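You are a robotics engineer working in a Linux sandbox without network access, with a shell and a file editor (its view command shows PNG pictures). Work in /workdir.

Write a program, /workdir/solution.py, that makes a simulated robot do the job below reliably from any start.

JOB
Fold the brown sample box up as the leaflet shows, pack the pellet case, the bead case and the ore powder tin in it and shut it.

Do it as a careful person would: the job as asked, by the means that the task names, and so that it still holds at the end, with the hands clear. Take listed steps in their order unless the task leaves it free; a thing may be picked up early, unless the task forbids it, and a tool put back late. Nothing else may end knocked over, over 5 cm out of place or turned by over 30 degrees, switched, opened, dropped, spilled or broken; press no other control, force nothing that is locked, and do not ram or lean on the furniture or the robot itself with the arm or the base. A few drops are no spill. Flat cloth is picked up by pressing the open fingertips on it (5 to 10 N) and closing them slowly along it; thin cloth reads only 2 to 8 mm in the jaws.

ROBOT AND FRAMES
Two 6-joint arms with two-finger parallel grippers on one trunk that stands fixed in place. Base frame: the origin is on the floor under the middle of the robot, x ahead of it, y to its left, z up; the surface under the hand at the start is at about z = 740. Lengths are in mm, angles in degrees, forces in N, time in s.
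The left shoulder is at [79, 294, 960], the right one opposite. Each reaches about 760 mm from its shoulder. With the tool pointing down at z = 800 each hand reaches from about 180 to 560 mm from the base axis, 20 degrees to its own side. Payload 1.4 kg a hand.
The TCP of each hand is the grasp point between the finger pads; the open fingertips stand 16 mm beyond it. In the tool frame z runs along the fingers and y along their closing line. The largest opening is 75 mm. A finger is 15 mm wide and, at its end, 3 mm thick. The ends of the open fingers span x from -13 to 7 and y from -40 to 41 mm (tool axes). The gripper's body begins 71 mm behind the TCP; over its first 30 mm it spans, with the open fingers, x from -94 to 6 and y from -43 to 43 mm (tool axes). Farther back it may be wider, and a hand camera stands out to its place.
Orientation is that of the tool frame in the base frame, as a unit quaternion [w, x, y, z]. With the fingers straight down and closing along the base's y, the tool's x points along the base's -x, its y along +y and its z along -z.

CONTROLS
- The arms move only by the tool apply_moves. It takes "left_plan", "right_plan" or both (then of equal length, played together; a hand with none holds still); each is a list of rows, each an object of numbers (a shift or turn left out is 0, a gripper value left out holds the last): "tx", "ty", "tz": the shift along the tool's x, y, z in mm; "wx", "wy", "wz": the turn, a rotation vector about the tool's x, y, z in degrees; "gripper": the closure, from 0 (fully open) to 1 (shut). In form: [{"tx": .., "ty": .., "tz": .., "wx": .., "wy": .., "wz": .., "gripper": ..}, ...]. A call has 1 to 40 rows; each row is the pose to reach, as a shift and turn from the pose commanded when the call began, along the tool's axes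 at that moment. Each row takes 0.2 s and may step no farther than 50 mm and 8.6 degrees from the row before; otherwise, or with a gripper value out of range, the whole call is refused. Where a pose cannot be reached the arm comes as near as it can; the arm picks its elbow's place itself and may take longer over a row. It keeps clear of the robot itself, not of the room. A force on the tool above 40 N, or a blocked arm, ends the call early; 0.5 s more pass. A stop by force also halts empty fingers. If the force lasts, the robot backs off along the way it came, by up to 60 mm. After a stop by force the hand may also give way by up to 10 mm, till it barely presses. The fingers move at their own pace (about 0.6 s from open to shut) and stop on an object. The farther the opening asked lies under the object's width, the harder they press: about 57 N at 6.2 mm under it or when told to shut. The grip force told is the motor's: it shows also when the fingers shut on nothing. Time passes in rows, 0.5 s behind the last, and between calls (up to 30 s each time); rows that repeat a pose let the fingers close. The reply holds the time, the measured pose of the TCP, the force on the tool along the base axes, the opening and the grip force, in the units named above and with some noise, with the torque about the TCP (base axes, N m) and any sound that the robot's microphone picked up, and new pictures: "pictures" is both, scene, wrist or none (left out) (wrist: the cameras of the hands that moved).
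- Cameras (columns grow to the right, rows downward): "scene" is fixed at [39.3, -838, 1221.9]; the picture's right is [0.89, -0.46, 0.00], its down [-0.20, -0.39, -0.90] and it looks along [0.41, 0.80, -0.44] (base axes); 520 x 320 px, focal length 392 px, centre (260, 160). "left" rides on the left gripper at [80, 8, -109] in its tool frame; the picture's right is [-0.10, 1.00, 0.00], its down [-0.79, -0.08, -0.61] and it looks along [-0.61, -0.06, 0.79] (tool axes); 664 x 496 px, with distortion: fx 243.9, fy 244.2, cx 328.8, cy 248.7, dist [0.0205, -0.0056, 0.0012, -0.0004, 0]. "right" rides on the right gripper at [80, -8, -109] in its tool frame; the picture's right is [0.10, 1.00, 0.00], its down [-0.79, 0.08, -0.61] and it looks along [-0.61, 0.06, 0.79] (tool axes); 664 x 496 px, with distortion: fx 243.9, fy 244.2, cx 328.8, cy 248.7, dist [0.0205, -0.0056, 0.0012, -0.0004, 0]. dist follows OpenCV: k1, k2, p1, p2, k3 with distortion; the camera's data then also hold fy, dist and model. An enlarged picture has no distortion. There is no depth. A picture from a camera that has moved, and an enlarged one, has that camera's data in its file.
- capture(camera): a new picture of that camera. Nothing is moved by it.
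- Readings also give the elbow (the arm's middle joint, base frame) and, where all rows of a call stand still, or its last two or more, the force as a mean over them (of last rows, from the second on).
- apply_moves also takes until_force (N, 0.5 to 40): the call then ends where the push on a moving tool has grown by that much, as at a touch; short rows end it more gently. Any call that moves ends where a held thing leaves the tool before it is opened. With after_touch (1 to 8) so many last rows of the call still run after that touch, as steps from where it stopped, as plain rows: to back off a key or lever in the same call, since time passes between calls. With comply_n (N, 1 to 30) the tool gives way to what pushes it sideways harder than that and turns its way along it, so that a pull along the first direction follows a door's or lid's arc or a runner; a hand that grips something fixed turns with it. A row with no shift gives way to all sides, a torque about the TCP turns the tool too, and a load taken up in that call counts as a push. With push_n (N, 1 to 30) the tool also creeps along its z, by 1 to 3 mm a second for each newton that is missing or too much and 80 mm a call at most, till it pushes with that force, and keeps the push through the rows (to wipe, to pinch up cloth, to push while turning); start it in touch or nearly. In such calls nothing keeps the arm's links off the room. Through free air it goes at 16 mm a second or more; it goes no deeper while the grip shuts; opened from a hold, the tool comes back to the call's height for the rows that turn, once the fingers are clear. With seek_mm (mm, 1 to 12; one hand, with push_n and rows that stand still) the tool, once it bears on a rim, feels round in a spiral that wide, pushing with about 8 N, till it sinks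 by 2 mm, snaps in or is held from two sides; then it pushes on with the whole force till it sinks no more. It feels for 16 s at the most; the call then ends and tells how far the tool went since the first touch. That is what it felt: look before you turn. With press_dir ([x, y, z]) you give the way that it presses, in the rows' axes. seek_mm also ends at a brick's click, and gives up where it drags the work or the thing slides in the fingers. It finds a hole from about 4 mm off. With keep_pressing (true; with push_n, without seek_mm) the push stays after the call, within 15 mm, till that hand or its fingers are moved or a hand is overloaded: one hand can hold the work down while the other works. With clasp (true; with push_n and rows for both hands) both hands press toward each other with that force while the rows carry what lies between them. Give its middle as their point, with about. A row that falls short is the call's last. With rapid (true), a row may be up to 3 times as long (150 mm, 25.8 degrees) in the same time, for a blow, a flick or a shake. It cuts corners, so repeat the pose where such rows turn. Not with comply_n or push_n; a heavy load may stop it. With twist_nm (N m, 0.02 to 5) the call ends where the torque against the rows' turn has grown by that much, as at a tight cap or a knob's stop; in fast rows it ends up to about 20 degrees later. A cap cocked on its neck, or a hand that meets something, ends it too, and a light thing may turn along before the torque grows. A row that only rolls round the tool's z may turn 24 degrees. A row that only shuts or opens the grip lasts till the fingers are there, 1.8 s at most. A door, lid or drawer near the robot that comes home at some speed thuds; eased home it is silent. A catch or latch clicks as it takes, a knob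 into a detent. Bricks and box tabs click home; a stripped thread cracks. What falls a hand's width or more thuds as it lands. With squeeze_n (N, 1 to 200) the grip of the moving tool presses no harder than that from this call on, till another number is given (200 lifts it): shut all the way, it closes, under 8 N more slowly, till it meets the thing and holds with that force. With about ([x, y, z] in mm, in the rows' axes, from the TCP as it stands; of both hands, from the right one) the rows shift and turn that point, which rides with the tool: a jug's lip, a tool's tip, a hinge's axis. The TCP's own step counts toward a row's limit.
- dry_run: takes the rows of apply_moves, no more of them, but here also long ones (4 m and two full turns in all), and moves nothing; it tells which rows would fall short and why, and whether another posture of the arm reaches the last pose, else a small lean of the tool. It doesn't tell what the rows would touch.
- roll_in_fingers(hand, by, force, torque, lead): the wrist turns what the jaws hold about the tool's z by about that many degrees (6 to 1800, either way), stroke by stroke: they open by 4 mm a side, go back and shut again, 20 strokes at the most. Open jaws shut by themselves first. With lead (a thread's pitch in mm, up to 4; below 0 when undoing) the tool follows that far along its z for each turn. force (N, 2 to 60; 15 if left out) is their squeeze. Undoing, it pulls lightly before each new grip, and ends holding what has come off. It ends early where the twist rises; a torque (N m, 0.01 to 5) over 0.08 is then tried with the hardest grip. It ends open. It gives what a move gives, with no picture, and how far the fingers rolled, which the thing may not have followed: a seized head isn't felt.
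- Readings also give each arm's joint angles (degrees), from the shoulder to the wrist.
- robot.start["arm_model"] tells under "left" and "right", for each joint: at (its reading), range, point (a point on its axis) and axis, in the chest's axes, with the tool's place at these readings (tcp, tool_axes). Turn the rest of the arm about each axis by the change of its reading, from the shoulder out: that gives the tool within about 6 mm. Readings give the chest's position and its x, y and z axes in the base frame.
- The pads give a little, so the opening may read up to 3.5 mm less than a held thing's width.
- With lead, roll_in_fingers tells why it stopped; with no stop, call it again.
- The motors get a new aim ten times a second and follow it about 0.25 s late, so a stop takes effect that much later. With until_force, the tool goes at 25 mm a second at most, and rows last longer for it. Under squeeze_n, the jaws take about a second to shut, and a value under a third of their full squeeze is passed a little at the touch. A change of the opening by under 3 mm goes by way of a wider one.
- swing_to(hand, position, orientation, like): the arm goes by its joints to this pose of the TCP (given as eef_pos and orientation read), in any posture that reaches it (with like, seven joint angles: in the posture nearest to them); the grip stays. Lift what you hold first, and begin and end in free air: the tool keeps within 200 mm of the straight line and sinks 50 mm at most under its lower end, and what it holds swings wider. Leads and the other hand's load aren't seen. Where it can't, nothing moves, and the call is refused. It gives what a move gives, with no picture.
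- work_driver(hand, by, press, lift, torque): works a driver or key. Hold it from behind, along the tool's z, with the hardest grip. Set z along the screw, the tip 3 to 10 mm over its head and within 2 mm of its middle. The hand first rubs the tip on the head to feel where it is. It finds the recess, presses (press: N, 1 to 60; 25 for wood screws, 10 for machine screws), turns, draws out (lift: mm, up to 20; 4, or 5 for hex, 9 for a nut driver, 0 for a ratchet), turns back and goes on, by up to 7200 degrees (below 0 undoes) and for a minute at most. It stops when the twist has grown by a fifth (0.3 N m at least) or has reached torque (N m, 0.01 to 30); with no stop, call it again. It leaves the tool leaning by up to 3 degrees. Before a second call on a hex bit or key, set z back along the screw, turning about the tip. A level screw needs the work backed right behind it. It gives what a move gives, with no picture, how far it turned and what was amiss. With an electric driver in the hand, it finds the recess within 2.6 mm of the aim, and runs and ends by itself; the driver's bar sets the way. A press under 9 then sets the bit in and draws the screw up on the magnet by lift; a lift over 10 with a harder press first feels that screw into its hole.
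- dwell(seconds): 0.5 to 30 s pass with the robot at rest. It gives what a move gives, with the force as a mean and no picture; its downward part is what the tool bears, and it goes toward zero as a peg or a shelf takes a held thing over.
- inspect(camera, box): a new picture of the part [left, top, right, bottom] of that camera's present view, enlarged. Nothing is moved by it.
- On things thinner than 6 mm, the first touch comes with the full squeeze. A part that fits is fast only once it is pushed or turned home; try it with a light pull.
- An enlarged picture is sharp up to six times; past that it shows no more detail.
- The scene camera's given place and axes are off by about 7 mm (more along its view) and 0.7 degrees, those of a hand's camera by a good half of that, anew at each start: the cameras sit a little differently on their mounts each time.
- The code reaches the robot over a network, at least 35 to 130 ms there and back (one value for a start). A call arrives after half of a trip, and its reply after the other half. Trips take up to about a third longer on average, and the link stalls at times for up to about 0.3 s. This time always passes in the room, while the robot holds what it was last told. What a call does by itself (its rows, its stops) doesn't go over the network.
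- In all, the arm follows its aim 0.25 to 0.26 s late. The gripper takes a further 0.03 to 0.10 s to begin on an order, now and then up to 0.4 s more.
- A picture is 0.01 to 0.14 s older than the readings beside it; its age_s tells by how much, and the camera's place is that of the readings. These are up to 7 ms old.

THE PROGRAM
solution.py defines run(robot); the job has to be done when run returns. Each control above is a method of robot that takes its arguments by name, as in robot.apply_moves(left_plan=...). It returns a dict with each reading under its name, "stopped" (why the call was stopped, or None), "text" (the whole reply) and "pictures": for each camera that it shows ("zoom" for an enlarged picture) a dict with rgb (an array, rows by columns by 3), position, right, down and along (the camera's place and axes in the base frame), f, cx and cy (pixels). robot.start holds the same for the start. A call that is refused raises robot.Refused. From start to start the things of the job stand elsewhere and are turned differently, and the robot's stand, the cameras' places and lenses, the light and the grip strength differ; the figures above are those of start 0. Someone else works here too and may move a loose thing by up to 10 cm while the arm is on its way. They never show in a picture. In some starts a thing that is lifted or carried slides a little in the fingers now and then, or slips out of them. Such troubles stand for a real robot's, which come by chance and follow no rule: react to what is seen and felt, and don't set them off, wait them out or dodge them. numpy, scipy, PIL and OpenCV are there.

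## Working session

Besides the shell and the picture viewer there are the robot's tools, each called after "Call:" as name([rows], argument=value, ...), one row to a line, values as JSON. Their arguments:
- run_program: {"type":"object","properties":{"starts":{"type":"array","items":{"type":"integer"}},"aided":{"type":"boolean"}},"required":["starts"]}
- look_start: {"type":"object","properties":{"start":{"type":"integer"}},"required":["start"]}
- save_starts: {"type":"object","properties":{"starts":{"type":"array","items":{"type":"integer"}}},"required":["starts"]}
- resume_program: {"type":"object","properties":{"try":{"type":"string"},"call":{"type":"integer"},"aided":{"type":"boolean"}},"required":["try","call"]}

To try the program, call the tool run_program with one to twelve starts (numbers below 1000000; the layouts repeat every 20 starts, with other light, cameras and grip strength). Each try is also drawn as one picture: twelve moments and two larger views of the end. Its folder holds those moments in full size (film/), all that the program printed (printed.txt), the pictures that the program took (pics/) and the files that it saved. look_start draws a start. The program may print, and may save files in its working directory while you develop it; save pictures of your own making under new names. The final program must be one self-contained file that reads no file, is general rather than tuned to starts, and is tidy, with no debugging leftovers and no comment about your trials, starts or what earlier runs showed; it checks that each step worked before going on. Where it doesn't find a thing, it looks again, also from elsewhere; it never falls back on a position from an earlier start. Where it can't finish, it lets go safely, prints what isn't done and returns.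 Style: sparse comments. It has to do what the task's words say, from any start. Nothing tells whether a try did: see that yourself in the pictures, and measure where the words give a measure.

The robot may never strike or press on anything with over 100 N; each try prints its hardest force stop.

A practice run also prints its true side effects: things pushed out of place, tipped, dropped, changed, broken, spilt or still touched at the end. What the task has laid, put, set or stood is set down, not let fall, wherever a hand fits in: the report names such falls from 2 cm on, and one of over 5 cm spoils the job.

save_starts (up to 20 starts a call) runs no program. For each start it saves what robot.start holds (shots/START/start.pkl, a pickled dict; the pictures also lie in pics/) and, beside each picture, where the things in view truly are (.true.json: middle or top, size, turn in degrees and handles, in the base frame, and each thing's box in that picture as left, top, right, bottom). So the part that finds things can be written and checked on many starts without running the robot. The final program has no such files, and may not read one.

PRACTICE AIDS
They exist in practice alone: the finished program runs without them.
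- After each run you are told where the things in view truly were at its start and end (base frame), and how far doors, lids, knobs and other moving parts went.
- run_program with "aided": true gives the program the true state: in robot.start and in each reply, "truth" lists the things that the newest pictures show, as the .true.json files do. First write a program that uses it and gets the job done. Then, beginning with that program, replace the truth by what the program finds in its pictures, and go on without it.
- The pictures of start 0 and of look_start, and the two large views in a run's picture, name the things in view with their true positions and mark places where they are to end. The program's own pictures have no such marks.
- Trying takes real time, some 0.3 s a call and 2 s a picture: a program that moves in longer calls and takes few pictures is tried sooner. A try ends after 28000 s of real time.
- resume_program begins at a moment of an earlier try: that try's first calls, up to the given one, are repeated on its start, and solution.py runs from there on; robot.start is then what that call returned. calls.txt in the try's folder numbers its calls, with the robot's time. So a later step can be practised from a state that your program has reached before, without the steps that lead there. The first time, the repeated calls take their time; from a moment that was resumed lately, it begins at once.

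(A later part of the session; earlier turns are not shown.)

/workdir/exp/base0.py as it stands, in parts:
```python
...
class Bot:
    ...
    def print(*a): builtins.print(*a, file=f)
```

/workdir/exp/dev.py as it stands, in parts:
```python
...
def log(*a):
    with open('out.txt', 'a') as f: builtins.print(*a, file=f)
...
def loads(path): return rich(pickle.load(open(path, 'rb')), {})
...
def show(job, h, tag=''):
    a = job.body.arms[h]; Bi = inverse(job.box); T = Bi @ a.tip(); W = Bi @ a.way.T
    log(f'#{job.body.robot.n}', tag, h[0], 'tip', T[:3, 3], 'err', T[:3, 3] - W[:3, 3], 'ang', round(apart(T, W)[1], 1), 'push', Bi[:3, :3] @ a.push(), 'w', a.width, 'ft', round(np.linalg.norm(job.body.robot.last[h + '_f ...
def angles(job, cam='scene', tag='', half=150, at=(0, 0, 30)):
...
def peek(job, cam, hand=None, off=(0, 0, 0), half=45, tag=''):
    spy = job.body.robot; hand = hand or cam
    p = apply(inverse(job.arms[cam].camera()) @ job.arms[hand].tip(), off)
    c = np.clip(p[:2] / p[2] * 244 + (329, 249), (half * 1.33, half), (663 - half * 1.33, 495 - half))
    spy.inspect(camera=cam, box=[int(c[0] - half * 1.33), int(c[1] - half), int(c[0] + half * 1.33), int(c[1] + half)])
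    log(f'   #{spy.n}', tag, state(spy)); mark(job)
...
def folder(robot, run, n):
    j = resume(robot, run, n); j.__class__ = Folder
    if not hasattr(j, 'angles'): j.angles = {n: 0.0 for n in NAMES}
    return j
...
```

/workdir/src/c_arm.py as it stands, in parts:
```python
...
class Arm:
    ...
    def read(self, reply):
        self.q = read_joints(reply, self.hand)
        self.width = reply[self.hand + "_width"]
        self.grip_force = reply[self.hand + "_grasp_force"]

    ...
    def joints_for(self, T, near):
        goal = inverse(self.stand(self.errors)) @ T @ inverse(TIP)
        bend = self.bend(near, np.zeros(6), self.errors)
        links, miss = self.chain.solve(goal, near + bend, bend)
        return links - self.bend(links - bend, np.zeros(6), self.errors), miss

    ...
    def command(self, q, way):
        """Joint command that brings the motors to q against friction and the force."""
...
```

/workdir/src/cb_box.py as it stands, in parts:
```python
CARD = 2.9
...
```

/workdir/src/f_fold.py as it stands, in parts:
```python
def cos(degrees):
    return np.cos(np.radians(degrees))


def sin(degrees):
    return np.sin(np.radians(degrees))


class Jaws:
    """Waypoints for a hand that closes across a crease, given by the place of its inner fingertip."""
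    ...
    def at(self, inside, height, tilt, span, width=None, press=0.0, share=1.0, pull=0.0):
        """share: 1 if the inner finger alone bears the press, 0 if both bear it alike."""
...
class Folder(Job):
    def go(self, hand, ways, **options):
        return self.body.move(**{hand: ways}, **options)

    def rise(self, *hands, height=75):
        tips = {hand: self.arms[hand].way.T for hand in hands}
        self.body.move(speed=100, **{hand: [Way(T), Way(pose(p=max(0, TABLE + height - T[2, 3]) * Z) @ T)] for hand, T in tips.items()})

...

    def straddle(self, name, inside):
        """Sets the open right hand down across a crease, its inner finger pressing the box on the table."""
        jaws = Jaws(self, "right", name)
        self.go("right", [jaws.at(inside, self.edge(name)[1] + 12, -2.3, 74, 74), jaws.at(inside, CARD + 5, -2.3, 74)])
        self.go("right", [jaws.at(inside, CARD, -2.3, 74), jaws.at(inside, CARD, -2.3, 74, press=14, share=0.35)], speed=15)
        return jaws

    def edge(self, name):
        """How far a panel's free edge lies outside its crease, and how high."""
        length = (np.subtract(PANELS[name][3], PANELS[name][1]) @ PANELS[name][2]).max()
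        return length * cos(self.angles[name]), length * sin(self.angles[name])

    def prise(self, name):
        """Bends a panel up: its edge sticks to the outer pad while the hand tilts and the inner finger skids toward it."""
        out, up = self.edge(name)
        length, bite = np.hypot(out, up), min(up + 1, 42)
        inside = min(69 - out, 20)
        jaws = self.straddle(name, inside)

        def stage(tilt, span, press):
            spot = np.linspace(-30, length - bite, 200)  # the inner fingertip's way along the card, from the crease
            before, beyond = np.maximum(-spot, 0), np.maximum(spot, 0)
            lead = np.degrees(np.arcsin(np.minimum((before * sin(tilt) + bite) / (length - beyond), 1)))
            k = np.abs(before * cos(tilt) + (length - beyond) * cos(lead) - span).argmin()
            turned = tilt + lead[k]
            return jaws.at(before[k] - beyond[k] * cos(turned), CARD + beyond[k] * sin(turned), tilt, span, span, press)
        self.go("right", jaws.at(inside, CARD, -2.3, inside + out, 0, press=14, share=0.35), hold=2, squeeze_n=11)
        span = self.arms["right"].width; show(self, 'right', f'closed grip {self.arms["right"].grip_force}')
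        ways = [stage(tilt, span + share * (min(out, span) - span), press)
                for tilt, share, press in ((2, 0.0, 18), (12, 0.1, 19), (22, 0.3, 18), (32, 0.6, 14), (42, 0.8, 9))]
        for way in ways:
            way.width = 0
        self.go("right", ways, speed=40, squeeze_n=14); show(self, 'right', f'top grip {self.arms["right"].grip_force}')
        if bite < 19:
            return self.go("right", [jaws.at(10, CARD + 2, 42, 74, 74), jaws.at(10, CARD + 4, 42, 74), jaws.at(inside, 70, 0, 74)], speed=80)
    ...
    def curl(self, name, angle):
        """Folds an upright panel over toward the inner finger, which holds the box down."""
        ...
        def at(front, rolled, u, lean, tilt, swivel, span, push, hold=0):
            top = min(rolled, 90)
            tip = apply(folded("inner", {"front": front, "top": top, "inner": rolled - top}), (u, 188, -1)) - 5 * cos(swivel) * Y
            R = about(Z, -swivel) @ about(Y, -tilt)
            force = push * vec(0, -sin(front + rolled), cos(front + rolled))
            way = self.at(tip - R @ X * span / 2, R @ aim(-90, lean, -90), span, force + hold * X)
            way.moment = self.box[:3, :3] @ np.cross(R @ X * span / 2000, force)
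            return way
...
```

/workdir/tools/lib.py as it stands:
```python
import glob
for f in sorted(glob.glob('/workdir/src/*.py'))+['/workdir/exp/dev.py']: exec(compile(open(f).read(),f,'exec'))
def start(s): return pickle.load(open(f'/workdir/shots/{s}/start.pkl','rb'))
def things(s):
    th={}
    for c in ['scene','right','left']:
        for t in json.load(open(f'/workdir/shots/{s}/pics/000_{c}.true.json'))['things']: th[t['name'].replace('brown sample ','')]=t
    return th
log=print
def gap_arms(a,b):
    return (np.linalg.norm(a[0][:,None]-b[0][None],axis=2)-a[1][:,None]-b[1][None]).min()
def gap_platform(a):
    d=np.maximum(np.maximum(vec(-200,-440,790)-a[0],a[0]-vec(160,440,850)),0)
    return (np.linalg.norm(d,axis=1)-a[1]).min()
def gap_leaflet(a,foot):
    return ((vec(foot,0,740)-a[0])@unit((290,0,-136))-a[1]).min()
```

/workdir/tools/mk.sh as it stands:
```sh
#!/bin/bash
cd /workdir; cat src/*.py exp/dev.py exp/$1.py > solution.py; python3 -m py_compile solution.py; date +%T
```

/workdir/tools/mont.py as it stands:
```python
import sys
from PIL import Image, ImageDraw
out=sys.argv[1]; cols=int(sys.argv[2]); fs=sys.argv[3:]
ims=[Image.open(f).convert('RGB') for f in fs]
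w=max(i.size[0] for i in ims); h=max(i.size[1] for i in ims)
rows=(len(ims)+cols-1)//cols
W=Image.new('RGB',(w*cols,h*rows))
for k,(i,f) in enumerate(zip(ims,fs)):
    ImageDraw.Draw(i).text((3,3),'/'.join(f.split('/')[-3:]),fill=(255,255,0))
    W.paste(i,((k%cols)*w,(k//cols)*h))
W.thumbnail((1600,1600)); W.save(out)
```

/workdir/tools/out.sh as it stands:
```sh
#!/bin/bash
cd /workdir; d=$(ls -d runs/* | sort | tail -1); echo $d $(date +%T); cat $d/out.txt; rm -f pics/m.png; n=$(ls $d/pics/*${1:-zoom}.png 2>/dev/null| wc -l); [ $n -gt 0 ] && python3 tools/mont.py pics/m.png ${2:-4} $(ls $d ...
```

```bash
cd /workdir && tools/out.sh
```

```text
runs/041_start0 03:12:13
   #242 OBS t 442.4 box [367.0, -96.0, 741.0] -178.0 0 Rs=88.8 Ls=90.7 Rbe=88 Lbe=87.9 fw=89.6 top=80 iw=99.1
#245 closed grip 7.9 r tip [  91.8 -238.3    1.2] err [ 0.5  2.7 -0.4] ang 0.5 push [  0.8  -0.8 -14. ] w 60.0 ft 14
#246 top grip 0.9 r tip [  80.9 -236.7    5.2] err [-11.4   4.3 -13.9] ang 2.7 push [-0.2 -0.1 -7.9] w 0.0 ft 7
   #248 OBS t 455.6 box [376.0, -94.0, 741.0] -178.0 0 Rs=88.8 Ls=90.7 Rbe=87.9 Lbe=87.8 fw=89.6 top=80 iw=99.1 Rw=0.5 Lw=7.5
#251 closed grip 7.6 r tip [  94.6 -238.7    1.3] err [ 3.5  2.3 -0.3] ang 0.5 push [  0.7  -0.7 -14.3] w 60.7 ft 16
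#252 top grip 0.1 r tip [  88.1 -237.9   14.2] err [-3.2  3.1 -4.8] ang 1.3 push [ 0.3 -0.1 -9.2] w 25.4 ft 11
   #254 OBS t 467.6 box [376.0, -94.0, 741.0] -178.0 0 Rs=88.7 Ls=90.7 Rbe=87.9 Lbe=87.8 fw=89.6 top=80 iw=99.1 Rw=0.6 Lw=19
#257 closed grip 6.8 r tip [  92.3 -239.5    1.5] err [ 2.2  1.5 -0.1] ang 0.5 push [  0.5  -0.6 -14.1] w 58.1 ft 13
#258 top grip 12.6 r tip [  93.1 -238.6   19.6] err [4.9 2.4 1.3] ang 1.6 push [-1.7 -0.8 -7.3] w 39.4 ft 13
   #260 OBS t 479.4 box [376.0, -94.0, 742.0] -179.0 0 Rs=88.7 Ls=90.6 Rbe=87.9 Lbe=87.8 fw=89.6 top=80 iw=99.1 Rw=0.6 Lw=29.8
#263 closed grip 5.0 r tip [  93.1 -238.1    2.4] err [4.9 2.9 0.7] ang 1.0 push [  0.6  -1.  -14.2] w 55.2 ft 12
#264 top grip 2.6 r tip [  76.  -238.     7.6] err [-3.3  3.  -9.5] ang 1.0 push [-3.9 -1.  -4.1] w 4.8 ft 4
#266 bent grip 56.9 r tip [  78.7 -237.     6.2] err [2.6 4.  1. ] ang 1.6 push [-2.1 -1.1 -4.2] w 1.9 ft 12
   #267  t 491.1 box [380.0, -93.0, 742.0] -179.0 0 Rs=88.7 Ls=90.6 Rbe=87.8 Lbe=87.8 fw=89.6 top=80.1 iw=99.1 Rw=0.7 Lw=137.2
   #270 OBS t 496.3 box [383.0, -92.0, 742.0] -179.0 0 Rs=88.7 Ls=90.6 Rbe=87.8 Lbe=87.8 fw=89.6 top=80.1 iw=99.1 Rw=0.7 Lw=74.5
#273 curled r tip [  38.3 -238.4    7.1] err [5.2 2.6 0.7] ang 1.2 push [ -3.   -1.5 -11.4] w 14.9 ft 17
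   #274  t 504.4 box [385.0, -92.0, 742.0] -179.0 0 Rs=88.7 Ls=90.6 Rbe=87.8 Lbe=87.8 fw=89.6 top=80.1 iw=99.1 Rw=0.7 Lw=166
   #276 OBS t 509.2 box [385.0, -92.0, 742.0] -179.0 0 Rs=88.7 Ls=90.6 Rbe=87.8 Lbe=87.8 fw=89.6 top=80.1 iw=99 Rw=0.7 Lw=86.8
   #279 OBS t 513.1 box [385.0, -92.0, 742.0] -179.0 0 Rs=88.7 Ls=90.6 Rbe=87.8 Lbe=87.8 fw=89.6 top=80.1 iw=99 Rw=0.7 Lw=86.8
#282 closed grip 16.5 r tip [ -93.2 -237.4    2.7] err [-1.9  3.6  1.1] ang 2.2 push [ -0.3   1.1 -21. ] w 62.2 ft 25
#283 top grip 0.1 r tip [ -75.1 -237.9   10. ] err [16.9  3.1 -9.3] ang 3.4 push [ -3.5  -0.9 -10. ] w 17.0 ft 11
   #285 OBS t 525.0 box [381.0, -93.0, 741.0] 180.0 0 Rs=88.7 Ls=90.6 Rbe=87.8 Lbe=87.8 fw=89.6 top=80.1 iw=99 Lw=86.7
#288 closed grip 14.8 r tip [ -93.2 -238.1    2.7] err [-2.   2.9  1.1] ang 1.9 push [ -0.3   1.2 -20.8] w 63.6 ft 24
#289 top grip 0.0 r tip [ -74.8 -238.8   10.4] err [16.6  2.2 -8.9] ang 3.7 push [-3.2 -0.8 -9.4] w 18.0 ft 11
   #291 OBS t 536.6 box [378.0, -94.0, 742.0] 178.0 0 Rs=88.7 Ls=90.5 Rbe=87.8 Lbe=87.7 fw=89.6 top=80.1 iw=99 Rw=0.8 Lw=86.7
#294 closed grip 6.9 r tip [ -91.8 -237.1    2.7] err [-0.6  3.9  1.1] ang 2.3 push [ -0.4   1.1 -21.8] w 61.7 ft 24
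#295 top grip 0.1 r tip [ -72.6 -238.4    7.7] err [ 19.3   2.6 -11.5] ang 4.3 push [-3.3 -1.  -9. ] w 8.4 ft 9
   #297 OBS t 548.7 box [374.0, -95.0, 742.0] 177.0 0 Rs=88.7 Ls=90.5 Rbe=87.8 Lbe=87.7 fw=89.6 top=80.1 iw=99 Rw=0.6 Lw=86.6
#300 closed grip 15.7 r tip [ -92.2 -236.9    3. ] err [-1.   4.1  1.4] ang 2.1 push [ -0.3   1.  -21. ] w 60.7 ft 23
#301 top grip 43.0 r tip [ -71.5 -239.5    4.5] err [ 20.7   1.5 -14.6] ang 4.7 push [-2.8 -1.  -7.7] w 0.0 ft 8
   #303 OBS t 561.4 box [372.0, -96.0, 741.0] 176.0 0 Rs=88.7 Ls=90.5 Rbe=87.7 Lbe=87.7 fw=89.6 top=80.1 iw=99 Rw=1 Lw=86.6
#306 closed grip 16.1 r tip [ -93.  -237.     2.8] err [-1.8  4.   1.2] ang 2.2 push [ -0.3   1.2 -22. ] w 61.7 ft 26
#307 top grip 0.0 r tip [ -75.4 -237.9   11. ] err [16.5  3.1 -8.2] ang 3.7 push [-3.2 -1.  -9.5] w 19.9 ft 10
   #309 OBS t 573.0 box [368.0, -97.0, 741.0] 175.0 0 Rs=88.7 Ls=90.5 Rbe=87.7 Lbe=87.7 fw=89.6 top=80.1 iw=99 Lw=86.6
   #311 >>  ["right hand out of reach, approached as far as the arm can: row 6 (row 6: the arm would meet the robot's body; short by 4.0 mm and 1.0 degrees)"]
   #312 >>  ["right hand out of reach, approached as far as the arm can: row 1 (row 1: the arm would meet the robot's body; short by 7.0 mm and 1.0 degrees)"]
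```

```bash
cd /workdir && grep -h closed runs/03[01]*/out.txt runs/02[5-9]*/out.txt | head -50; python3 - <<'E'
exec(open('/workdir/tools/lib.py').read())
j=loads('/workdir/runs/041_start0/state_279.pkl'); a=j.arms['right']
jaws=Jaws(j,'right','near wing')
q=a.wanted; print(q)
for h in (12,8,3):
    w=jaws.at(20,h,-2.3,74); q,m=a.joints_for(w.T,q); print(h,q.round(2),m)
a.wanted=a.sent=q; a.heading*=0
np.set_printoptions(precision=2)
print(a.command(q,jaws.at(20,3,-2.3,74,press=14,share=.35))-q)
print(a.errors)
E
```

```text
#56 closed grip 15.1 r tip [103.    1.5   1.5] err [1.  1.5 0. ] ang 0.9 push [  0.8   0.3 -16.5] w 66.7 ft 17
#62 closed grip 6.8 r tip [102.3   1.8   1.3] err [ 1.   1.8 -0.2] ang 0.4 push [  1.3   0.2 -17.9] w 70.3 ft 18
#72 closed grip 8.9 r tip [100.6   0.3   1.4] err [ 0.4  0.3 -0.1] ang 0.5 push [  1.    0.6 -16.6] w 70.3 ft 18
#82 closed grip 8.2 r tip [97.8  1.1  1.5] err [ 0.1  1.1 -0.1] ang 0.5 push [  1.    0.5 -17. ] w 67.4 ft 18
#95 closed grip 15.1 r tip [-104.3   -1.1    2.2] err [-2.3 -1.1  0.7] ang 0.8 push [ -0.6  -1.  -22.4] w 65.5 ft 20
#56 closed grip 7.9 r tip [103.2   2.1   1.4] err [ 1.2  2.1 -0.1] ang 0.8 push [  0.5   0.2 -13.2] w 67.2 ft 15
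#62 closed grip 9.7 r tip [102.    1.3   1. ] err [ 0.3  1.3 -0.5] ang 0.3 push [  0.7   0.2 -13.8] w 70.1 ft 13
#68 closed grip 5.7 r tip [103.3   1.5   2.1] err [3.1 1.5 0.6] ang 1.1 push [  0.3   0.4 -12.8] w 59.5 ft 16
#74 closed grip 5.6 r tip [98.3  1.3  1.1] err [ 1.   1.3 -0.4] ang 0.6 push [  0.6   0.4 -13.3] w 61.2 ft 12
#93 closed grip 15.1 r tip [-104.2    1.8    2.3] err [-2.3  1.8  0.8] ang 0.3 push [  0.3  -1.3 -18.7] w 65.8 ft 17
#99 closed grip 14.9 r tip [-102.3    2.5    2.7] err [-1.3  2.5  1.2] ang 0.3 push [  0.3  -1.2 -18.5] w 66.2 ft 17
#111 closed grip 9.0 r tip [-101.     1.9    2.5] err [-2.2  1.9  1. ] ang 0.3 push [  0.1  -1.2 -17.4] w 63.8 ft 17
#117 closed grip 8.6 r tip [-99.5   1.6   2.3] err [-2.2  1.6  0.8] ang 0.4 push [  0.1  -1.2 -17.3] w 61.4 ft 19
#71 closed r tip [102.6   2.1  40. ] err [19.1  2.1 36.1] ang 6.6 push [  4.2   0.6 -16.4] w 19.2 ft 24
#87 closed r tip [84.4  1.8  7.6] err [0.9 1.8 3.7] ang 0.9 push [  1.2  -0.4 -10.6] w 2.2 ft 13
#56 closed grip 14.8 r tip [101.5   1.6   0.9] err [-0.5  1.6 -0.6] ang 0.7 push [  1.1   0.2 -16.8] w 69.1 ft 17
#62 closed grip 14.7 r tip [101.6   1.    1. ] err [ 0.   1.  -0.5] ang 0.6 push [  1.    0.3 -16.8] w 69.1 ft 19
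#72 closed grip 7.2 r tip [100.3   0.6   1.3] err [ 0.6  0.6 -0.2] ang 0.4 push [  1.    0.5 -17.1] w 67.9 ft 15
#85 closed grip 15.1 r tip [-104.6   -1.5    2.5] err [-2.7 -1.5  0.9] ang 0.9 push [ -0.6  -0.9 -22.2] w 65.5 ft 22
#91 closed grip 12.3 r tip [-103.7   -0.5    2.6] err [-2.5 -0.5  1.1] ang 0.6 push [ -0.6  -1.1 -22.2] w 64.3 ft 20
[-17.6   7.9 134.3  39.4  91.9  70.8]
12 [-18.3  17.4 141.6  20.6  91.1  70.2] 0.0008198352992339119
8 [-18.3  18.3 141.8  19.5  91.1  70.2] 9.043531025283605e-05
3 [-18.3  19.4 142.   18.1  91.1  70.1] 9.526827093483977e-05
[ 0.    2.33  1.49 -0.08  3.51 -0.02]
[[-0.74  0.1  -0.41 -1.1  -1.63 -0.23]
 [ 2.17 -2.25 -0.68  0.03 -0.05 -0.24]
 [ 0.33 -1.   -0.98 -0.12 -1.12 -0.  ]
 [-0.    0.07  0.16  0.62  0.44  0.  ]
 [ 0.14  0.02  0.    0.04  0.07  0.07]
 [ 0.1  -0.02 -0.14  0.04 -0.2   0.07]]
```

```bash
cd /workdir && sed -i "s/'ang', round(apart(T, W)\[1\], 1)/'rot', np.degrees(turn_of(T[:3, :3] @ W[:3, :3].T))/g" exp/dev.py && cat > exp/e18.py <<'E'
def run(robot):
    j = folder(robot, '041', 279); a = j.arms['right']
    jaws = Jaws(j, 'right', 'near wing')
    def st(t): show(j, 'right', t); log('      q-wanted', (a.q - a.wanted).round(2).tolist(), 'sent-q', (a.sent - a.q).round(2).tolist(), 'heading', a.heading)
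    st('start')
    j.go('right', [jaws.at(20, 12, -2.3, 74, 74), jaws.at(20, CARD + 5, -2.3, 74)]); st('hover')
    j.go('right', jaws.at(20, CARD, -2.3, 74), speed=15); st('touch')
    j.go('right', jaws.at(20, CARD, -2.3, 74, press=5, share=.35), speed=15); st('5')
    j.go('right', jaws.at(20, CARD, -2.3, 74, press=14, share=.35), speed=15); st('14'); peek(j, 'right', half=70)
    j.go('right', jaws.at(20, CARD, -2.3, 65, 0, press=14, share=0.35), hold=2, squeeze_n=11); st('closed'); peek(j, 'right', half=70)
    j.go('right', jaws.at(20, CARD, -2.3, 74, 74), hold=2); j.rise('right'); j.observe('right')
E
tools/mk.sh e18
```

```text
03:13:35
```

Call:
resume_program(try="041_start0", call=279, aided=true)

```text
start 0: the program ran to its end; ended at 523 s after 10 calls; force stops 0; side effects: none; picture: runs/042_start0/film.png
truly, at the start (base frame, mm): brown sample box middle [387.0, -86.0, 741.0], turned -175.0 degrees; pellet case middle [370.0, 231.0, 749.0], turned 29.0 degrees; brown sample box inside top [387.0, -88.0, 743.0], turned -175.0 degrees; bead case middle [542.0, 243.0, 749.0], turned -145.0 degrees; ore powder tin middle [607.0, 152.0, 749.0], turned -128.0 degrees; brown sample box inner wall middle [371.0, 88.0, 741.0], turned to -0.0 degrees (shut 90.0, open 0.0); brown sample box right side middle [277.0, -96.0, 741.0], turned to -0.0 degrees (shut 90.0, open 0.0); brown sample box right front ear middle [266.0, 18.0, 741.0], turned to -0.0 degrees (shut 90.0, open 0.0); brown sample box wall top middle [374.0, 59.0, 741.0], turned to -0.0 degrees (shut 90.0, open 0.0); brown sample box front wall middle [376.0, 29.0, 741.0], turned to -0.0 degrees (shut 90.0, open 0.0); brown sample box right back ear middle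 [288.0, -211.0, 741.0], turned to 0.0 degrees (shut 90.0, open 0.0); brown sample box left front ear middle [486.0, 39.0, 741.0], turned to -0.0 degrees (shut 90.0, open 0.0); brown sample box back wall middle [398.0, -201.0, 741.0], turned to -0.0 degrees (shut 90.0, open 0.0); brown sample box left side middle [497.0, -76.0, 741.0], turned to -0.0 degrees (shut 90.0, open 0.0); brown sample box right lid wing middle [308.0, -324.0, 741.0], turned to 0.0 degrees (shut 90.0, open 0.0); brown sample box left back ear middle [508.0, -190.0, 741.0], turned to 0.0 degrees (shut 90.0, open 0.0)
truly, at the end (base frame, mm): brown sample box middle [386.0, -91.0, 742.0], turned -179.0 degrees; pellet case middle [370.0, 231.0, 749.0], turned 29.0 degrees; brown sample box inside top [387.0, -93.0, 743.0], turned -179.0 degrees; bead case middle [542.0, 243.0, 749.0], turned -145.0 degrees; brown sample box right lid wing middle [290.0, -323.0, 742.0], turned to 0.7 degrees (shut 90.0, open 0.0); brown sample box lid middle [390.0, -318.0, 741.0], turned to 0.1 degrees (shut 90.0, open 0.0); brown sample box lid flap middle [392.0, -424.0, 742.0], turned to 0.3 degrees (shut 90.0, open 0.0); brown sample box right back ear middle [333.0, -179.0, 769.0], turned to 87.8 degrees (shut 90.0, open 0.0); brown sample box back wall middle [388.0, -207.0, 742.0], turned to -0.1 degrees (shut 90.0, open 0.0); brown sample box left lid wing middle [471.0, -320.0, 762.0], turned to 86.8 degrees (shut 90.0, open 0.0); brown sample box left back ear middle [442.0, -177.0, 768.0], turned to 87.8 degrees (shut 90.0, open 0.0); brown sample box right side middle [302.0, -93.0, 768.0], turned to 88.7 degrees (shut 90.0, open 0.0); brown sample box wall top middle [385.0, -5.0, 795.0], turned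 to 80.1 degrees (shut 90.0, open 0.0); brown sample box front wall middle [385.0, -2.0, 768.0], turned to 89.6 degrees (shut 90.0, open 0.0); brown sample box inner wall middle [385.0, -9.0, 770.0], turned to 99.0 degrees (shut 90.0, open 0.0); brown sample box left side middle [470.0, -90.0, 768.0], turned to 90.6 degrees (shut 90.0, open 0.0)
truly, parts that move: brown sample box inner wall turns from 90 (shut) to 0 (open) degrees: -0 at the start, -0 to 99.1 on the way, 99 at the end; brown sample box right side turns from 90 (shut) to 0 (open) degrees: -0 at the start, -0 to 88.8 on the way, 88.7 at the end; brown sample box right front ear turns from 90 (shut) to 0 (open) degrees: -0 at the start, -0 to 89.6 on the way, 89.6 at the end; brown sample box wall top turns from 90 (shut) to 0 (open) degrees: -0 at the start, -0 to 80.1 on the way, 80.1 at the end; brown sample box front wall turns from 90 (shut) to 0 (open) degrees: -0 at the start, -0 to 89.6 on the way, 89.6 at the end; brown sample box right back ear turns from 90 (shut) to 0 (open) degrees: 0 at the start, 0 to 88 on the way, 87.8 at the end; brown sample box left front ear turns from 90 (shut) to 0 (open) degrees: -0 at the start, -0 to -0 on the way, -0 at the end; brown sample box back wall turns from 90 (shut) to 0 (open) degrees: -0 at the start, -0.1 to -0 on the way, -0.1 at the end
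```

```bash
cd /workdir && tools/out.sh zoom 2
```

```text
runs/042_start0 03:16:34
#279 start r tip [ -94.5 -238.2   65. ] err [ 1.1  2.8 -5. ] rot [0.7 0.2 0.2] push [-0.7 -1.8  4.3] w 74.2 ft 1
      q-wanted [0.15, 1.15, 0.16, -1.02, -0.48, 0.03] sent-q [-0.43, -1.95, 0.44, 0.52, 0.98, -0.48] heading [-1. -1.  1. -1.  1. -1.]
#280 hover r tip [ -99.2 -236.9    2.8] err [-3.7  4.1 -3.6] rot [0.8 1.  0.4] push [ 0.2 -0.4  0.5] w 73.9 ft 7
      q-wanted [0.18, 1.08, -0.0, 0.13, -0.5, -0.15] sent-q [-0.46, -0.28, 0.6, -0.63, -0.0, -0.3] heading [-1.  1.  1. -1. -1. -1.]
#281 touch r tip [ -98.5 -236.3    2.8] err [-2.9  4.7  1.3] rot [1.5 0.6 0.5] push [ 0.8  0.5 -6.9] w 73.9 ft 13
      q-wanted [-0.22, 0.14, -0.24, 1.2, -1.3, -0.64] sent-q [-0.06, 0.66, 0.84, -1.7, 0.8, 0.19] heading [-1.  1.  1. -1. -1. -1.]
#282 5 r tip [ -98.4 -236.9    2.7] err [-2.9  4.1  1.3] rot [1.4 0.6 0.4] push [  0.5   0.7 -12.1] w 73.9 ft 16
      q-wanted [-0.32, 0.14, -0.14, 1.1, -1.2, -0.64] sent-q [0.04, 1.5, 1.27, -1.63, 1.95, 0.18] heading [-1.  1.  1. -1. -1. -1.]
#283 14 r tip [ -98.4 -236.6    2.2] err [-2.9  4.4  0.8] rot [1.5 0.6 0.4] push [ -0.2   0.7 -20.4] w 73.7 ft 26
      q-wanted [-0.32, 0.34, -0.04, 1.0, -1.2, -0.64] sent-q [0.04, 2.8, 2.13, -1.58, 4.21, 0.17] heading [-1.  1.  1. -1. -1. -1.]
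   #284  t 518.1 box [385.0, -92.0, 742.0] -179.0 0 Rs=88.7 Ls=90.6 Rbe=87.8 Lbe=87.8 fw=89.6 top=80.1 iw=99 Rw=0.7 Lw=86.8
#285 closed r tip [ -92.9 -237.6    2.6] err [-1.8  3.4  1. ] rot [2.  0.6 0.1] push [ -0.3   1.1 -21. ] w 62.4 ft 24
      q-wanted [-0.47, 0.65, -0.59, 1.46, -1.6, -0.6] sent-q [0.75, 2.51, 1.49, -1.13, 4.59, 1.03] heading [ 1.  1. -1.  1. -1.  1.]
   #286  t 519.3 box [385.0, -92.0, 742.0] -179.0 0 Rs=88.7 Ls=90.6 Rbe=87.8 Lbe=87.8 fw=89.6 top=80.1 iw=99 Rw=0.7 Lw=86.8
   #289 OBS t 523.0 box [386.0, -91.0, 742.0] -179.0 0 Rs=88.7 Ls=90.6 Rbe=87.8 Lbe=87.8 fw=89.6 top=80.1 iw=99 Rw=0.7 Lw=86.8
```

View /workdir/pics/m.png

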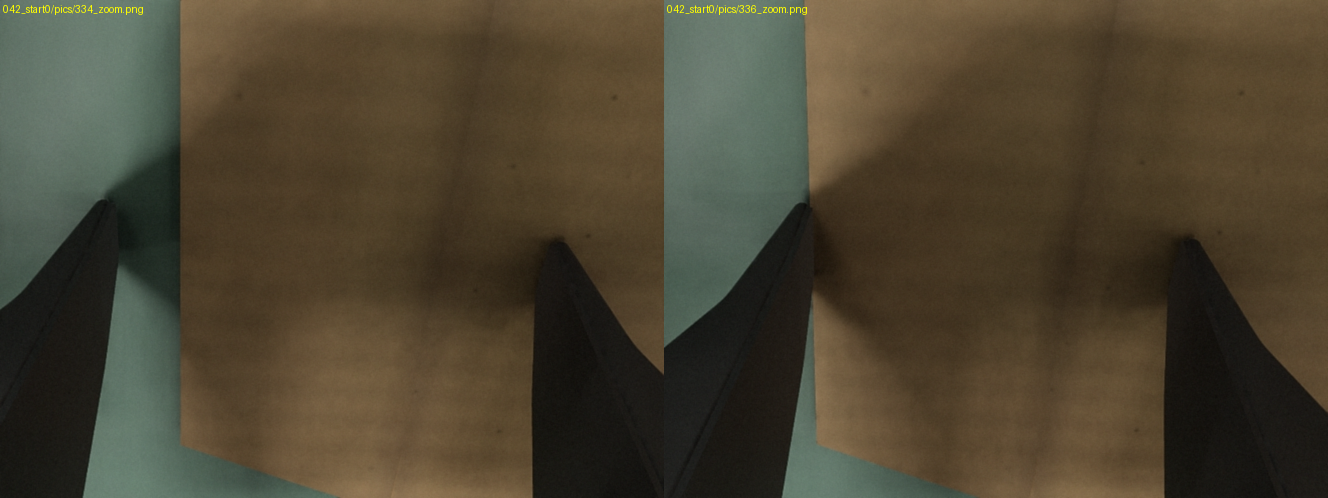

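```bash
cd /workdir && python3 - <<'E'
s=open('src/f_fold.py').read()
s=s.replace('''        self.go("right", [jaws.at(inside, self.edge(name)[1] + 12, -2.3, 74, 74), jaws.at(inside, CARD + 5, -2.3, 74)])
        self.go("right", [jaws.at(inside, CARD, -2.3, 74), jaws.at(inside, CARD, -2.3, 74, press=14, share=0.35)], speed=15)
        return jaws
''','''        self.go("right", [jaws.at(inside, self.edge(name)[1] + 14, tilt, 74, 74), jaws.at(inside, CARD + 11, tilt, 74)])
        self.go("right", [jaws.at(inside, CARD, tilt, 74), jaws.at(inside, CARD, tilt, 74, press=12, share=0.35)], speed=15); show(self, 'right', 'down')
        return jaws
''').replace("def straddle(self, name, inside):","def straddle(self, name, inside, tilt):")
s=s.replace('''        jaws = self.straddle(name, inside)

''','''        level = -4 if up < 4 else -2.5 if up < 12 else 0
        jaws = self.straddle(name, inside, level)

''').replace("jaws.at(inside, CARD, -2.3, inside + out, 0, press=14, share=0.35)","jaws.at(inside, CARD, level, inside + out, 0, press=12, share=0.35)").replace("jaws = self.straddle(name, inside)","jaws = self.straddle(name, inside, 2)")
open('src/f_fold.py','w').write(s)
E
cat > exp/e18.py <<'E'
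def run(robot):
    j = folder(robot, '041', 279); a = j.arms['right']
    jaws = j.straddle('near wing', 20, -4)
    j.go('right', jaws.at(20, CARD, -4, 65, 0, press=12, share=0.35), hold=2, squeeze_n=9); show(j, 'right', f'closed {a.grip_force}'); peek(j, 'right', off=(0, -a.width / 2, 0), half=25)
    span = a.width
    for t in (-1, 2, 5, 9, 14, 20, 28):
        j.go('right', jaws.at(20, CARD, t, span, 0, press=17)); show(j, 'right', f'{t} {a.grip_force}'); peek(j, 'right', off=(0, -a.width / 2, 0), half=25)
        if a.width < 40: break
    j.go('right', jaws.at(20, CARD + 2, t, 74, 74), hold=2); j.rise('right'); j.observe('right')
E
tools/mk.sh e18
```

```text
03:17:42
```

Call:
resume_program(try="041_start0", call=279, aided=true)

```text
start 0: the program crashed; ended at 518 s after 3 calls; force stops 1, the hardest at 40 N; side effects: sample box lid is still touched; picture: runs/043_start0/film.png
truly, at the start (base frame, mm): brown sample box middle [387.0, -86.0, 741.0], turned -175.0 degrees; pellet case middle [370.0, 231.0, 749.0], turned 29.0 degrees; brown sample box inside top [387.0, -88.0, 743.0], turned -175.0 degrees; bead case middle [542.0, 243.0, 749.0], turned -145.0 degrees; ore powder tin middle [607.0, 152.0, 749.0], turned -128.0 degrees; brown sample box inner wall middle [371.0, 88.0, 741.0], turned to -0.0 degrees (shut 90.0, open 0.0); brown sample box right side middle [277.0, -96.0, 741.0], turned to -0.0 degrees (shut 90.0, open 0.0); brown sample box right front ear middle [266.0, 18.0, 741.0], turned to -0.0 degrees (shut 90.0, open 0.0); brown sample box wall top middle [374.0, 59.0, 741.0], turned to -0.0 degrees (shut 90.0, open 0.0); brown sample box front wall middle [376.0, 29.0, 741.0], turned to -0.0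 degrees (shut 90.0, open 0.0); brown sample box right back ear middle [288.0, -211.0, 741.0], turned to 0.0 degrees (shut 90.0, open 0.0); brown sample box left front ear middle [486.0, 39.0, 741.0], turned to -0.0 degrees (shut 90.0, open 0.0); brown sample box back wall middle [398.0, -201.0, 741.0], turned to -0.0 degrees (shut 90.0, open 0.0); brown sample box left side middle [497.0, -76.0, 741.0], turned to -0.0 degrees (shut 90.0, open 0.0); brown sample box right lid wing middle [308.0, -324.0, 741.0], turned to 0.0 degrees (shut 90.0, open 0.0); brown sample box left back ear middle [508.0, -190.0, 741.0], turned to 0.0 degrees (shut 90.0, open 0.0)
truly, at the end (base frame, mm): brown sample box middle [384.0, -92.0, 742.0], turned -179.0 degrees; pellet case middle [370.0, 231.0, 749.0], turned 29.0 degrees; brown sample box inside top [384.0, -94.0, 743.0], turned -179.0 degrees; bead case middle [542.0, 243.0, 749.0], turned -145.0 degrees; ore powder tin middle [607.0, 152.0, 749.0], turned -128.0 degrees; brown sample box right lid wing middle [287.0, -323.0, 742.0], turned to 0.7 degrees (shut 90.0, open 0.0); brown sample box lid middle [387.0, -319.0, 741.0], turned to 0.0 degrees (shut 90.0, open 0.0); brown sample box lid flap middle [389.0, -424.0, 742.0], turned to 0.3 degrees (shut 90.0, open 0.0); brown sample box right back ear middle [330.0, -180.0, 769.0], turned to 87.8 degrees (shut 90.0, open 0.0); brown sample box back wall middle [386.0, -208.0, 741.0], turned to -0.0 degrees (shut 90.0, open 0.0); brown sample box left lid wing middle [468.0, -321.0, 762.0], turned to 86.8 degrees (shut 90.0, open 0.0); brown sample box left back ear middle [440.0, -178.0, 768.0], turned to 87.8 degrees (shut 90.0, open 0.0); brown sample box right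 side middle [300.0, -93.0, 768.0], turned to 88.7 degrees (shut 90.0, open 0.0); brown sample box wall top middle [383.0, -6.0, 795.0], turned to 80.1 degrees (shut 90.0, open 0.0); brown sample box front wall middle [383.0, -3.0, 768.0], turned to 89.6 degrees (shut 90.0, open 0.0); brown sample box inner wall middle [383.0, -10.0, 770.0], turned to 99.0 degrees (shut 90.0, open 0.0)
truly, parts that move: brown sample box inner wall turns from 90 (shut) to 0 (open) degrees: -0 at the start, -0 to 99 on the way, 99 at the end; brown sample box right side turns from 90 (shut) to 0 (open) degrees: -0 at the start, -0 to 88.7 on the way, 88.7 at the end; brown sample box right front ear turns from 90 (shut) to 0 (open) degrees: -0 at the start, -0 to -0 on the way, -0 at the end; brown sample box wall top turns from 90 (shut) to 0 (open) degrees: -0 at the start, -0 to 80.1 on the way, 80.1 at the end; brown sample box front wall turns from 90 (shut) to 0 (open) degrees: -0 at the start, -0 to 89.6 on the way, 89.6 at the end; brown sample box right back ear turns from 90 (shut) to 0 (open) degrees: 0 at the start, 0 to 87.8 on the way, 87.8 at the end; brown sample box left front ear turns from 90 (shut) to 0 (open) degrees: -0 at the start, -0 to -0 on the way, -0 at the end; brown sample box back wall turns from 90 (shut) to 0 (open) degrees: -0 at the start, -0.1 to -0 on the way, -0 at the end
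Traceback (most recent call last):
  File "solution.py", line 930, in run
    j.go('right', jaws.at(20, CARD, -4, 65, 0, press=12, share=0.35), hold=2, squeeze_n=9); show(j, 'right', f'closed {a.grip_force}'); peek(j, 'right', off=(0, -a.width / 2, 0), half=25)
    ~~~~^^^^^^^^^^^^^^^^^^^^^^^^^^^^^^^^^^^^^^^^^^^^^^^^^^^^^^^^^^^^^^^^^^^^^^^^^^^^^^^^^^
  File "solution.py", line 655, in go
    return self.body.move(**{hand: ways}, **options)
           ~~~~~~~~~~~~~~^^^^^^^^^^^^^^^^^^^^^^^^^^^
  File "solution.py", line 353, in move
    return self.play({hand: some[1:] + some[-1:] * hold for hand, some in rows.items()}, **options)
           ~~~~~~~~~^^^^^^^^^^^^^^^^^^^^^^^^^^^^^^^^^^^^^^^^^^^^^^^^^^^^^^^^^^^^^^^^^^^^^^^^^^^^^^^
  File "solution.py", line 328, in play
    raise Stopped("an arm was held up")
<run_path>.Stopped: an arm was held up
```

```bash
cd /workdir && tools/out.sh zoom 4
```

```text
runs/043_start0 03:18:57
#281 down r tip [-100.  -237.1    2.4] err [-4.5  3.9  2.1] rot [1.1 1.3 0.4] push [  0.6   1.  -19.5] w 73.9 ft 27
   #282 >> stopped in row 2 (right hand): the force on the tool passed its limit at 40 N (the reading []
```

```bash
cd /workdir && cat > exp/e18.py <<'E'
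def run(robot):
    j = folder(robot, '041', 279); a = j.arms['right']
    jaws = Jaws(j, 'right', 'near wing')
    def st(t): show(j, 'right', f'{t} grip {a.grip_force}'); peek(j, 'right', off=(0, -a.width / 2, 0), half=25)
    j.go("right", [jaws.at(22, 16, -3, 70, 70), jaws.at(22, 12, -3, 70)])
    j.go("right", jaws.at(22, CARD, -3, 70, press=1, share=0), speed=12); st('down')
    j.go('right', jaws.at(22, CARD, -3, 67, 0, press=1, share=0), hold=2, squeeze_n=5); st('closed')
    span = a.width
    j.go('right', jaws.at(22, CARD, -3, span, 0, press=15)); st('pressed')
    for t in (-1, 2, 5, 9, 14, 20, 28):
        j.go('right', jaws.at(22, CARD, t, span, 0, press=16), squeeze_n=9); st(t)
        if a.width < 40: break
    j.go('right', jaws.at(20, CARD + 2, t, 74, 74), hold=2); j.rise('right'); j.observe('right')
E
tools/mk.sh e18
```

```text
03:19:17
```

Call:
resume_program(try="041_start0", call=279, aided=true)

```text
start 0: the program ran to its end; ended at 530 s after 20 calls; force stops 0; side effects: none; picture: runs/044_start0/film.png
truly, at the start (base frame, mm): brown sample box middle [387.0, -86.0, 741.0], turned -175.0 degrees; pellet case middle [370.0, 231.0, 749.0], turned 29.0 degrees; brown sample box inside top [387.0, -88.0, 743.0], turned -175.0 degrees; bead case middle [542.0, 243.0, 749.0], turned -145.0 degrees; ore powder tin middle [607.0, 152.0, 749.0], turned -128.0 degrees; brown sample box inner wall middle [371.0, 88.0, 741.0], turned to -0.0 degrees (shut 90.0, open 0.0); brown sample box right side middle [277.0, -96.0, 741.0], turned to -0.0 degrees (shut 90.0, open 0.0); brown sample box right front ear middle [266.0, 18.0, 741.0], turned to -0.0 degrees (shut 90.0, open 0.0); brown sample box wall top middle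 [374.0, 59.0, 741.0], turned to -0.0 degrees (shut 90.0, open 0.0); brown sample box front wall middle [376.0, 29.0, 741.0], turned to -0.0 degrees (shut 90.0, open 0.0); brown sample box right back ear middle [288.0, -211.0, 741.0], turned to 0.0 degrees (shut 90.0, open 0.0); brown sample box left front ear middle [486.0, 39.0, 741.0], turned to -0.0 degrees (shut 90.0, open 0.0); brown sample box back wall middle [398.0, -201.0, 741.0], turned to -0.0 degrees (shut 90.0, open 0.0); brown sample box left side middle [497.0, -76.0, 741.0], turned to -0.0 degrees (shut 90.0, open 0.0); brown sample box right lid wing middle [308.0, -324.0, 741.0], turned to 0.0 degrees (shut 90.0, open 0.0); brown sample box left back ear middle [508.0, -190.0, 741.0], turned to 0.0 degrees (shut 90.0, open 0.0)
truly, at the end (base frame, mm): brown sample box middle [381.0, -95.0, 742.0], turned 180.0 degrees; pellet case middle [370.0, 231.0, 749.0], turned 29.0 degrees; brown sample box inside top [381.0, -96.0, 743.0], turned 180.0 degrees; bead case middle [542.0, 243.0, 749.0], turned -145.0 degrees; ore powder tin middle [607.0, 152.0, 749.0], turned -128.0 degrees; brown sample box right lid wing middle [281.0, -324.0, 743.0], turned to 3.3 degrees (shut 90.0, open 0.0); brown sample box lid middle [381.0, -321.0, 741.0], turned to 0.1 degrees (shut 90.0, open 0.0); brown sample box lid flap middle [381.0, -427.0, 742.0], turned to 0.4 degrees (shut 90.0, open 0.0); brown sample box right back ear middle [326.0, -182.0, 769.0], turned to 87.8 degrees (shut 90.0, open 0.0); brown sample box back wall middle [381.0, -210.0, 742.0], turned to -0.1 degrees (shut 90.0, open 0.0); brown sample box left lid wing middle [462.0, -324.0, 762.0], turned to 86.7 degrees (shut 90.0, open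 0.0); brown sample box left back ear middle [436.0, -182.0, 768.0], turned to 87.7 degrees (shut 90.0, open 0.0); brown sample box right side middle [297.0, -95.0, 768.0], turned to 88.7 degrees (shut 90.0, open 0.0); brown sample box wall top middle [381.0, -9.0, 795.0], turned to 80.1 degrees (shut 90.0, open 0.0); brown sample box front wall middle [381.0, -5.0, 768.0], turned to 89.6 degrees (shut 90.0, open 0.0); brown sample box inner wall middle [381.0, -12.0, 770.0], turned to 99.0 degrees (shut 90.0, open 0.0)
truly, parts that move: brown sample box inner wall turns from 90 (shut) to 0 (open) degrees: -0 at the start, -0 to 99 on the way, 99 at the end; brown sample box right side turns from 90 (shut) to 0 (open) degrees: -0 at the start, -0 to 88.7 on the way, 88.7 at the end; brown sample box right front ear turns from 90 (shut) to 0 (open) degrees: -0 at the start, -0 to -0 on the way, -0 at the end; brown sample box wall top turns from 90 (shut) to 0 (open) degrees: -0 at the start, -0 to 80.1 on the way, 80.1 at the end; brown sample box front wall turns from 90 (shut) to 0 (open) degrees: -0 at the start, -0 to 89.6 on the way, 89.6 at the end; brown sample box right back ear turns from 90 (shut) to 0 (open) degrees: 0 at the start, 0 to 87.8 on the way, 87.8 at the end; brown sample box left front ear turns from 90 (shut) to 0 (open) degrees: -0 at the start, -0 to -0 on the way, -0 at the end; brown sample box back wall turns from 90 (shut) to 0 (open) degrees: -0 at the start, -0.1 to -0 on the way, -0.1 at the end
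```

```bash
cd /workdir && tools/out.sh zoom 4
```

```text
runs/044_start0 03:20:45
#281 down grip 0.1 r tip [ -95.3 -236.9    2.2] err [-3.7  4.1  1.1] rot [1.2 0.7 0.3] push [ 0.9  0.5 -6.9] w 69.8 ft 12
   #282  t 516.4 box [385.0, -92.0, 742.0] -179.0 0 Rs=88.7 Rbe=87.8 Lbe=87.8 fw=89.6 top=80.1 iw=99 Rw=0.7 Lw=86.8
#283 closed grip 9.0 r tip [ -93.  -237.     2.3] err [-3.   4.   1.2] rot [1.5 1.  0.4] push [ 1.   0.2 -5.7] w 62.9 ft 13
   #284  t 517.7 box [385.0, -92.0, 742.0] -179.0 0 Rs=88.7 Rbe=87.8 Lbe=87.8 fw=89.6 top=80.1 iw=99 Rw=1.4 Lw=86.8
#285 pressed grip 8.8 r tip [ -92.6 -237.9    2.3] err [-4.6  3.1  1. ] rot [1.5 1.5 0.4] push [ -1.2   1.  -21.2] w 62.9 ft 26
   #286  t 519.3 box [385.0, -92.0, 742.0] -179.0 0 Rs=88.7 Rbe=87.8 Lbe=87.8 fw=89.6 top=80.1 iw=99 Rw=1.9 Lw=86.8
#287 -1 grip 8.1 r tip [ -92.9 -237.1    3.3] err [-4.9  3.9  0.9] rot [1.8 1.1 0.4] push [ -2.    0.2 -22. ] w 62.9 ft 27
   #288  t 520.2 box [385.0, -92.0, 742.0] -179.0 0 Rs=88.7 Rbe=87.8 Lbe=87.8 fw=89.6 top=80.1 iw=99 Rw=4.4 Lw=86.8
#289 2 grip 7.4 r tip [ -92.2 -237.5    5.2] err [-4.2  3.5  1.2] rot [2.1 0.7 0.2] push [ -2.4   0.3 -22.2] w 62.9 ft 25
   #290  t 521.0 box [385.0, -92.0, 742.0] -179.0 0 Rs=88.7 Rbe=87.8 Lbe=87.8 fw=89.6 top=80.1 iw=99 Rw=8.1 Lw=86.8
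#291 5 grip 6.2 r tip [ -92.9 -237.     6.9] err [-5.   4.   1.3] rot [1.8 1.3 0.2] push [ -2.4  -0.1 -20.4] w 62.4 ft 23
   #292  t 521.9 box [385.0, -92.0, 742.0] -179.0 0 Rs=88.7 Rbe=87.8 Lbe=87.8 fw=89.6 top=80.1 iw=99 Rw=13 Lw=86.8
#293 9 grip 0.0 r tip [ -88.4 -237.9    8. ] err [-0.8  3.1  0.2] rot [ 1.4  0.8 -0. ] push [ -2.5  -0.4 -18.7] w 49.7 ft 22
   #294  t 523.4 box [385.0, -93.0, 742.0] -179.0 0 Rs=88.7 Rbe=87.8 Lbe=87.8 fw=89.6 top=80.1 iw=99 Rw=3.3 Lw=86.8
#295 14 grip 27.4 r tip [ -71.4 -239.7    3.5] err [15.8  1.3 -7. ] rot [ 0.7 -2.5 -0.9] push [ -3.1  -1.3 -13.8] w 0.0 ft 16
   #296  t 526.2 box [381.0, -95.0, 742.0] 180.0 0 Rs=88.7 Ls=90.6 Rbe=87.8 Lbe=87.7 fw=89.6 top=80.1 Rw=3.3 Lw=86.7
   #299 OBS t 530.1 box [381.0, -95.0, 742.0] 180.0 0 Rs=88.7 Rbe=87.8 Lbe=87.7 fw=89.6 top=80.1 iw=99 Rw=3.3 Lw=86.7
```

View /workdir/pics/m.png

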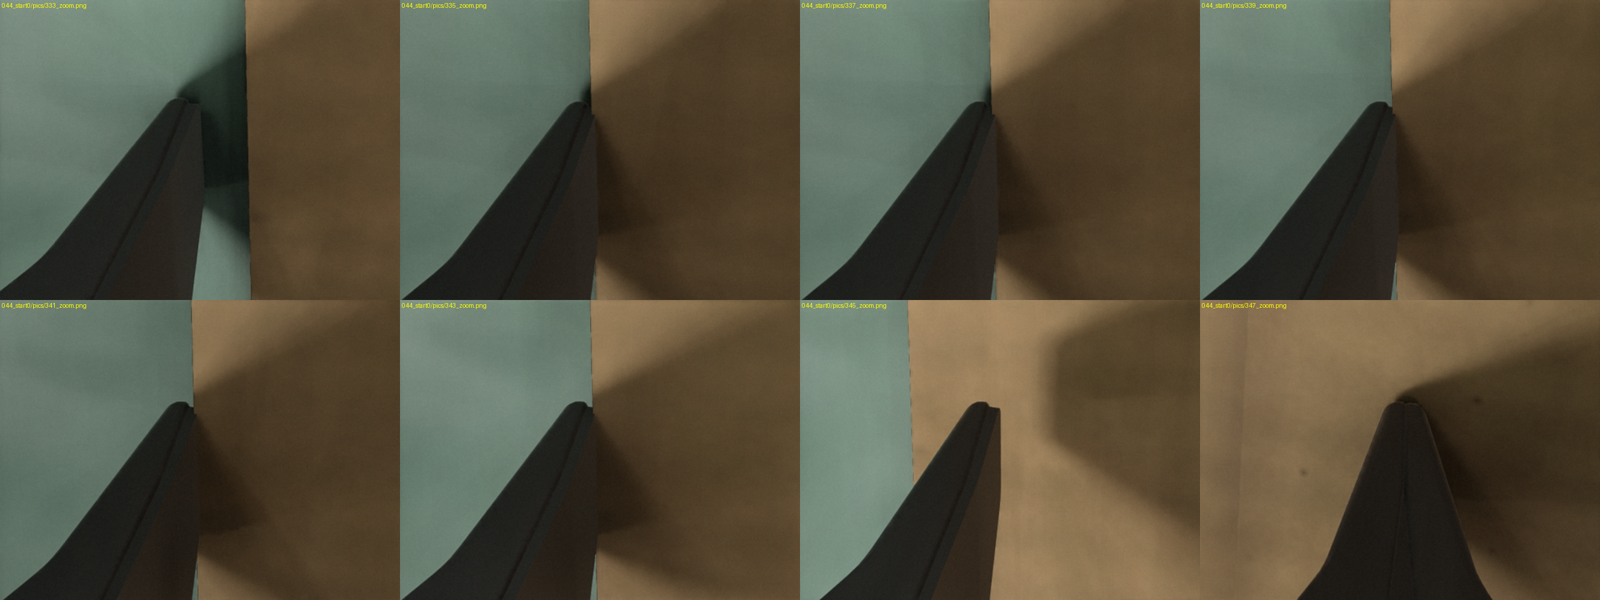

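```bash
cd /workdir
cat > exp/e18.py <<'E'
def run(robot):
    j = folder(robot, '041', 279); a = j.arms['right']
    jaws = Jaws(j, 'right', 'near wing')
    def st(t): show(j, 'right', f'{t} grip {a.grip_force}'); peek(j, 'right', half=70)
    j.go("right", [jaws.at(22, 16, -3, 70, 70), jaws.at(22, 12, -3, 70)])
    j.go("right", jaws.at(22, CARD, -3, 70, press=1, share=0), speed=12)
    j.go('right', jaws.at(22, CARD, -3, 67, 0, press=1, share=0), hold=2, squeeze_n=5)
    span = a.width; ins = span - 45
    j.go('right', jaws.at(ins, CARD, -3, span, 0, press=16, pull=-3)); st('pressed')
    for t in (3, 8, 13, 19, 26, 34, 42):
        s = ins * cos(t) + np.sqrt(45 ** 2 - (ins * sin(t) + 3) ** 2)
        j.go('right', jaws.at(ins, CARD, t, s, 0, press=17, pull=-3), squeeze_n=12); st(t)
        if a.width < 30: break
    j.go('right', jaws.at(20, CARD + 2, t, 74, 74), hold=2); j.rise('right'); j.observe('right')
E
tools/mk.sh e18
```

```text
03:21:20
```

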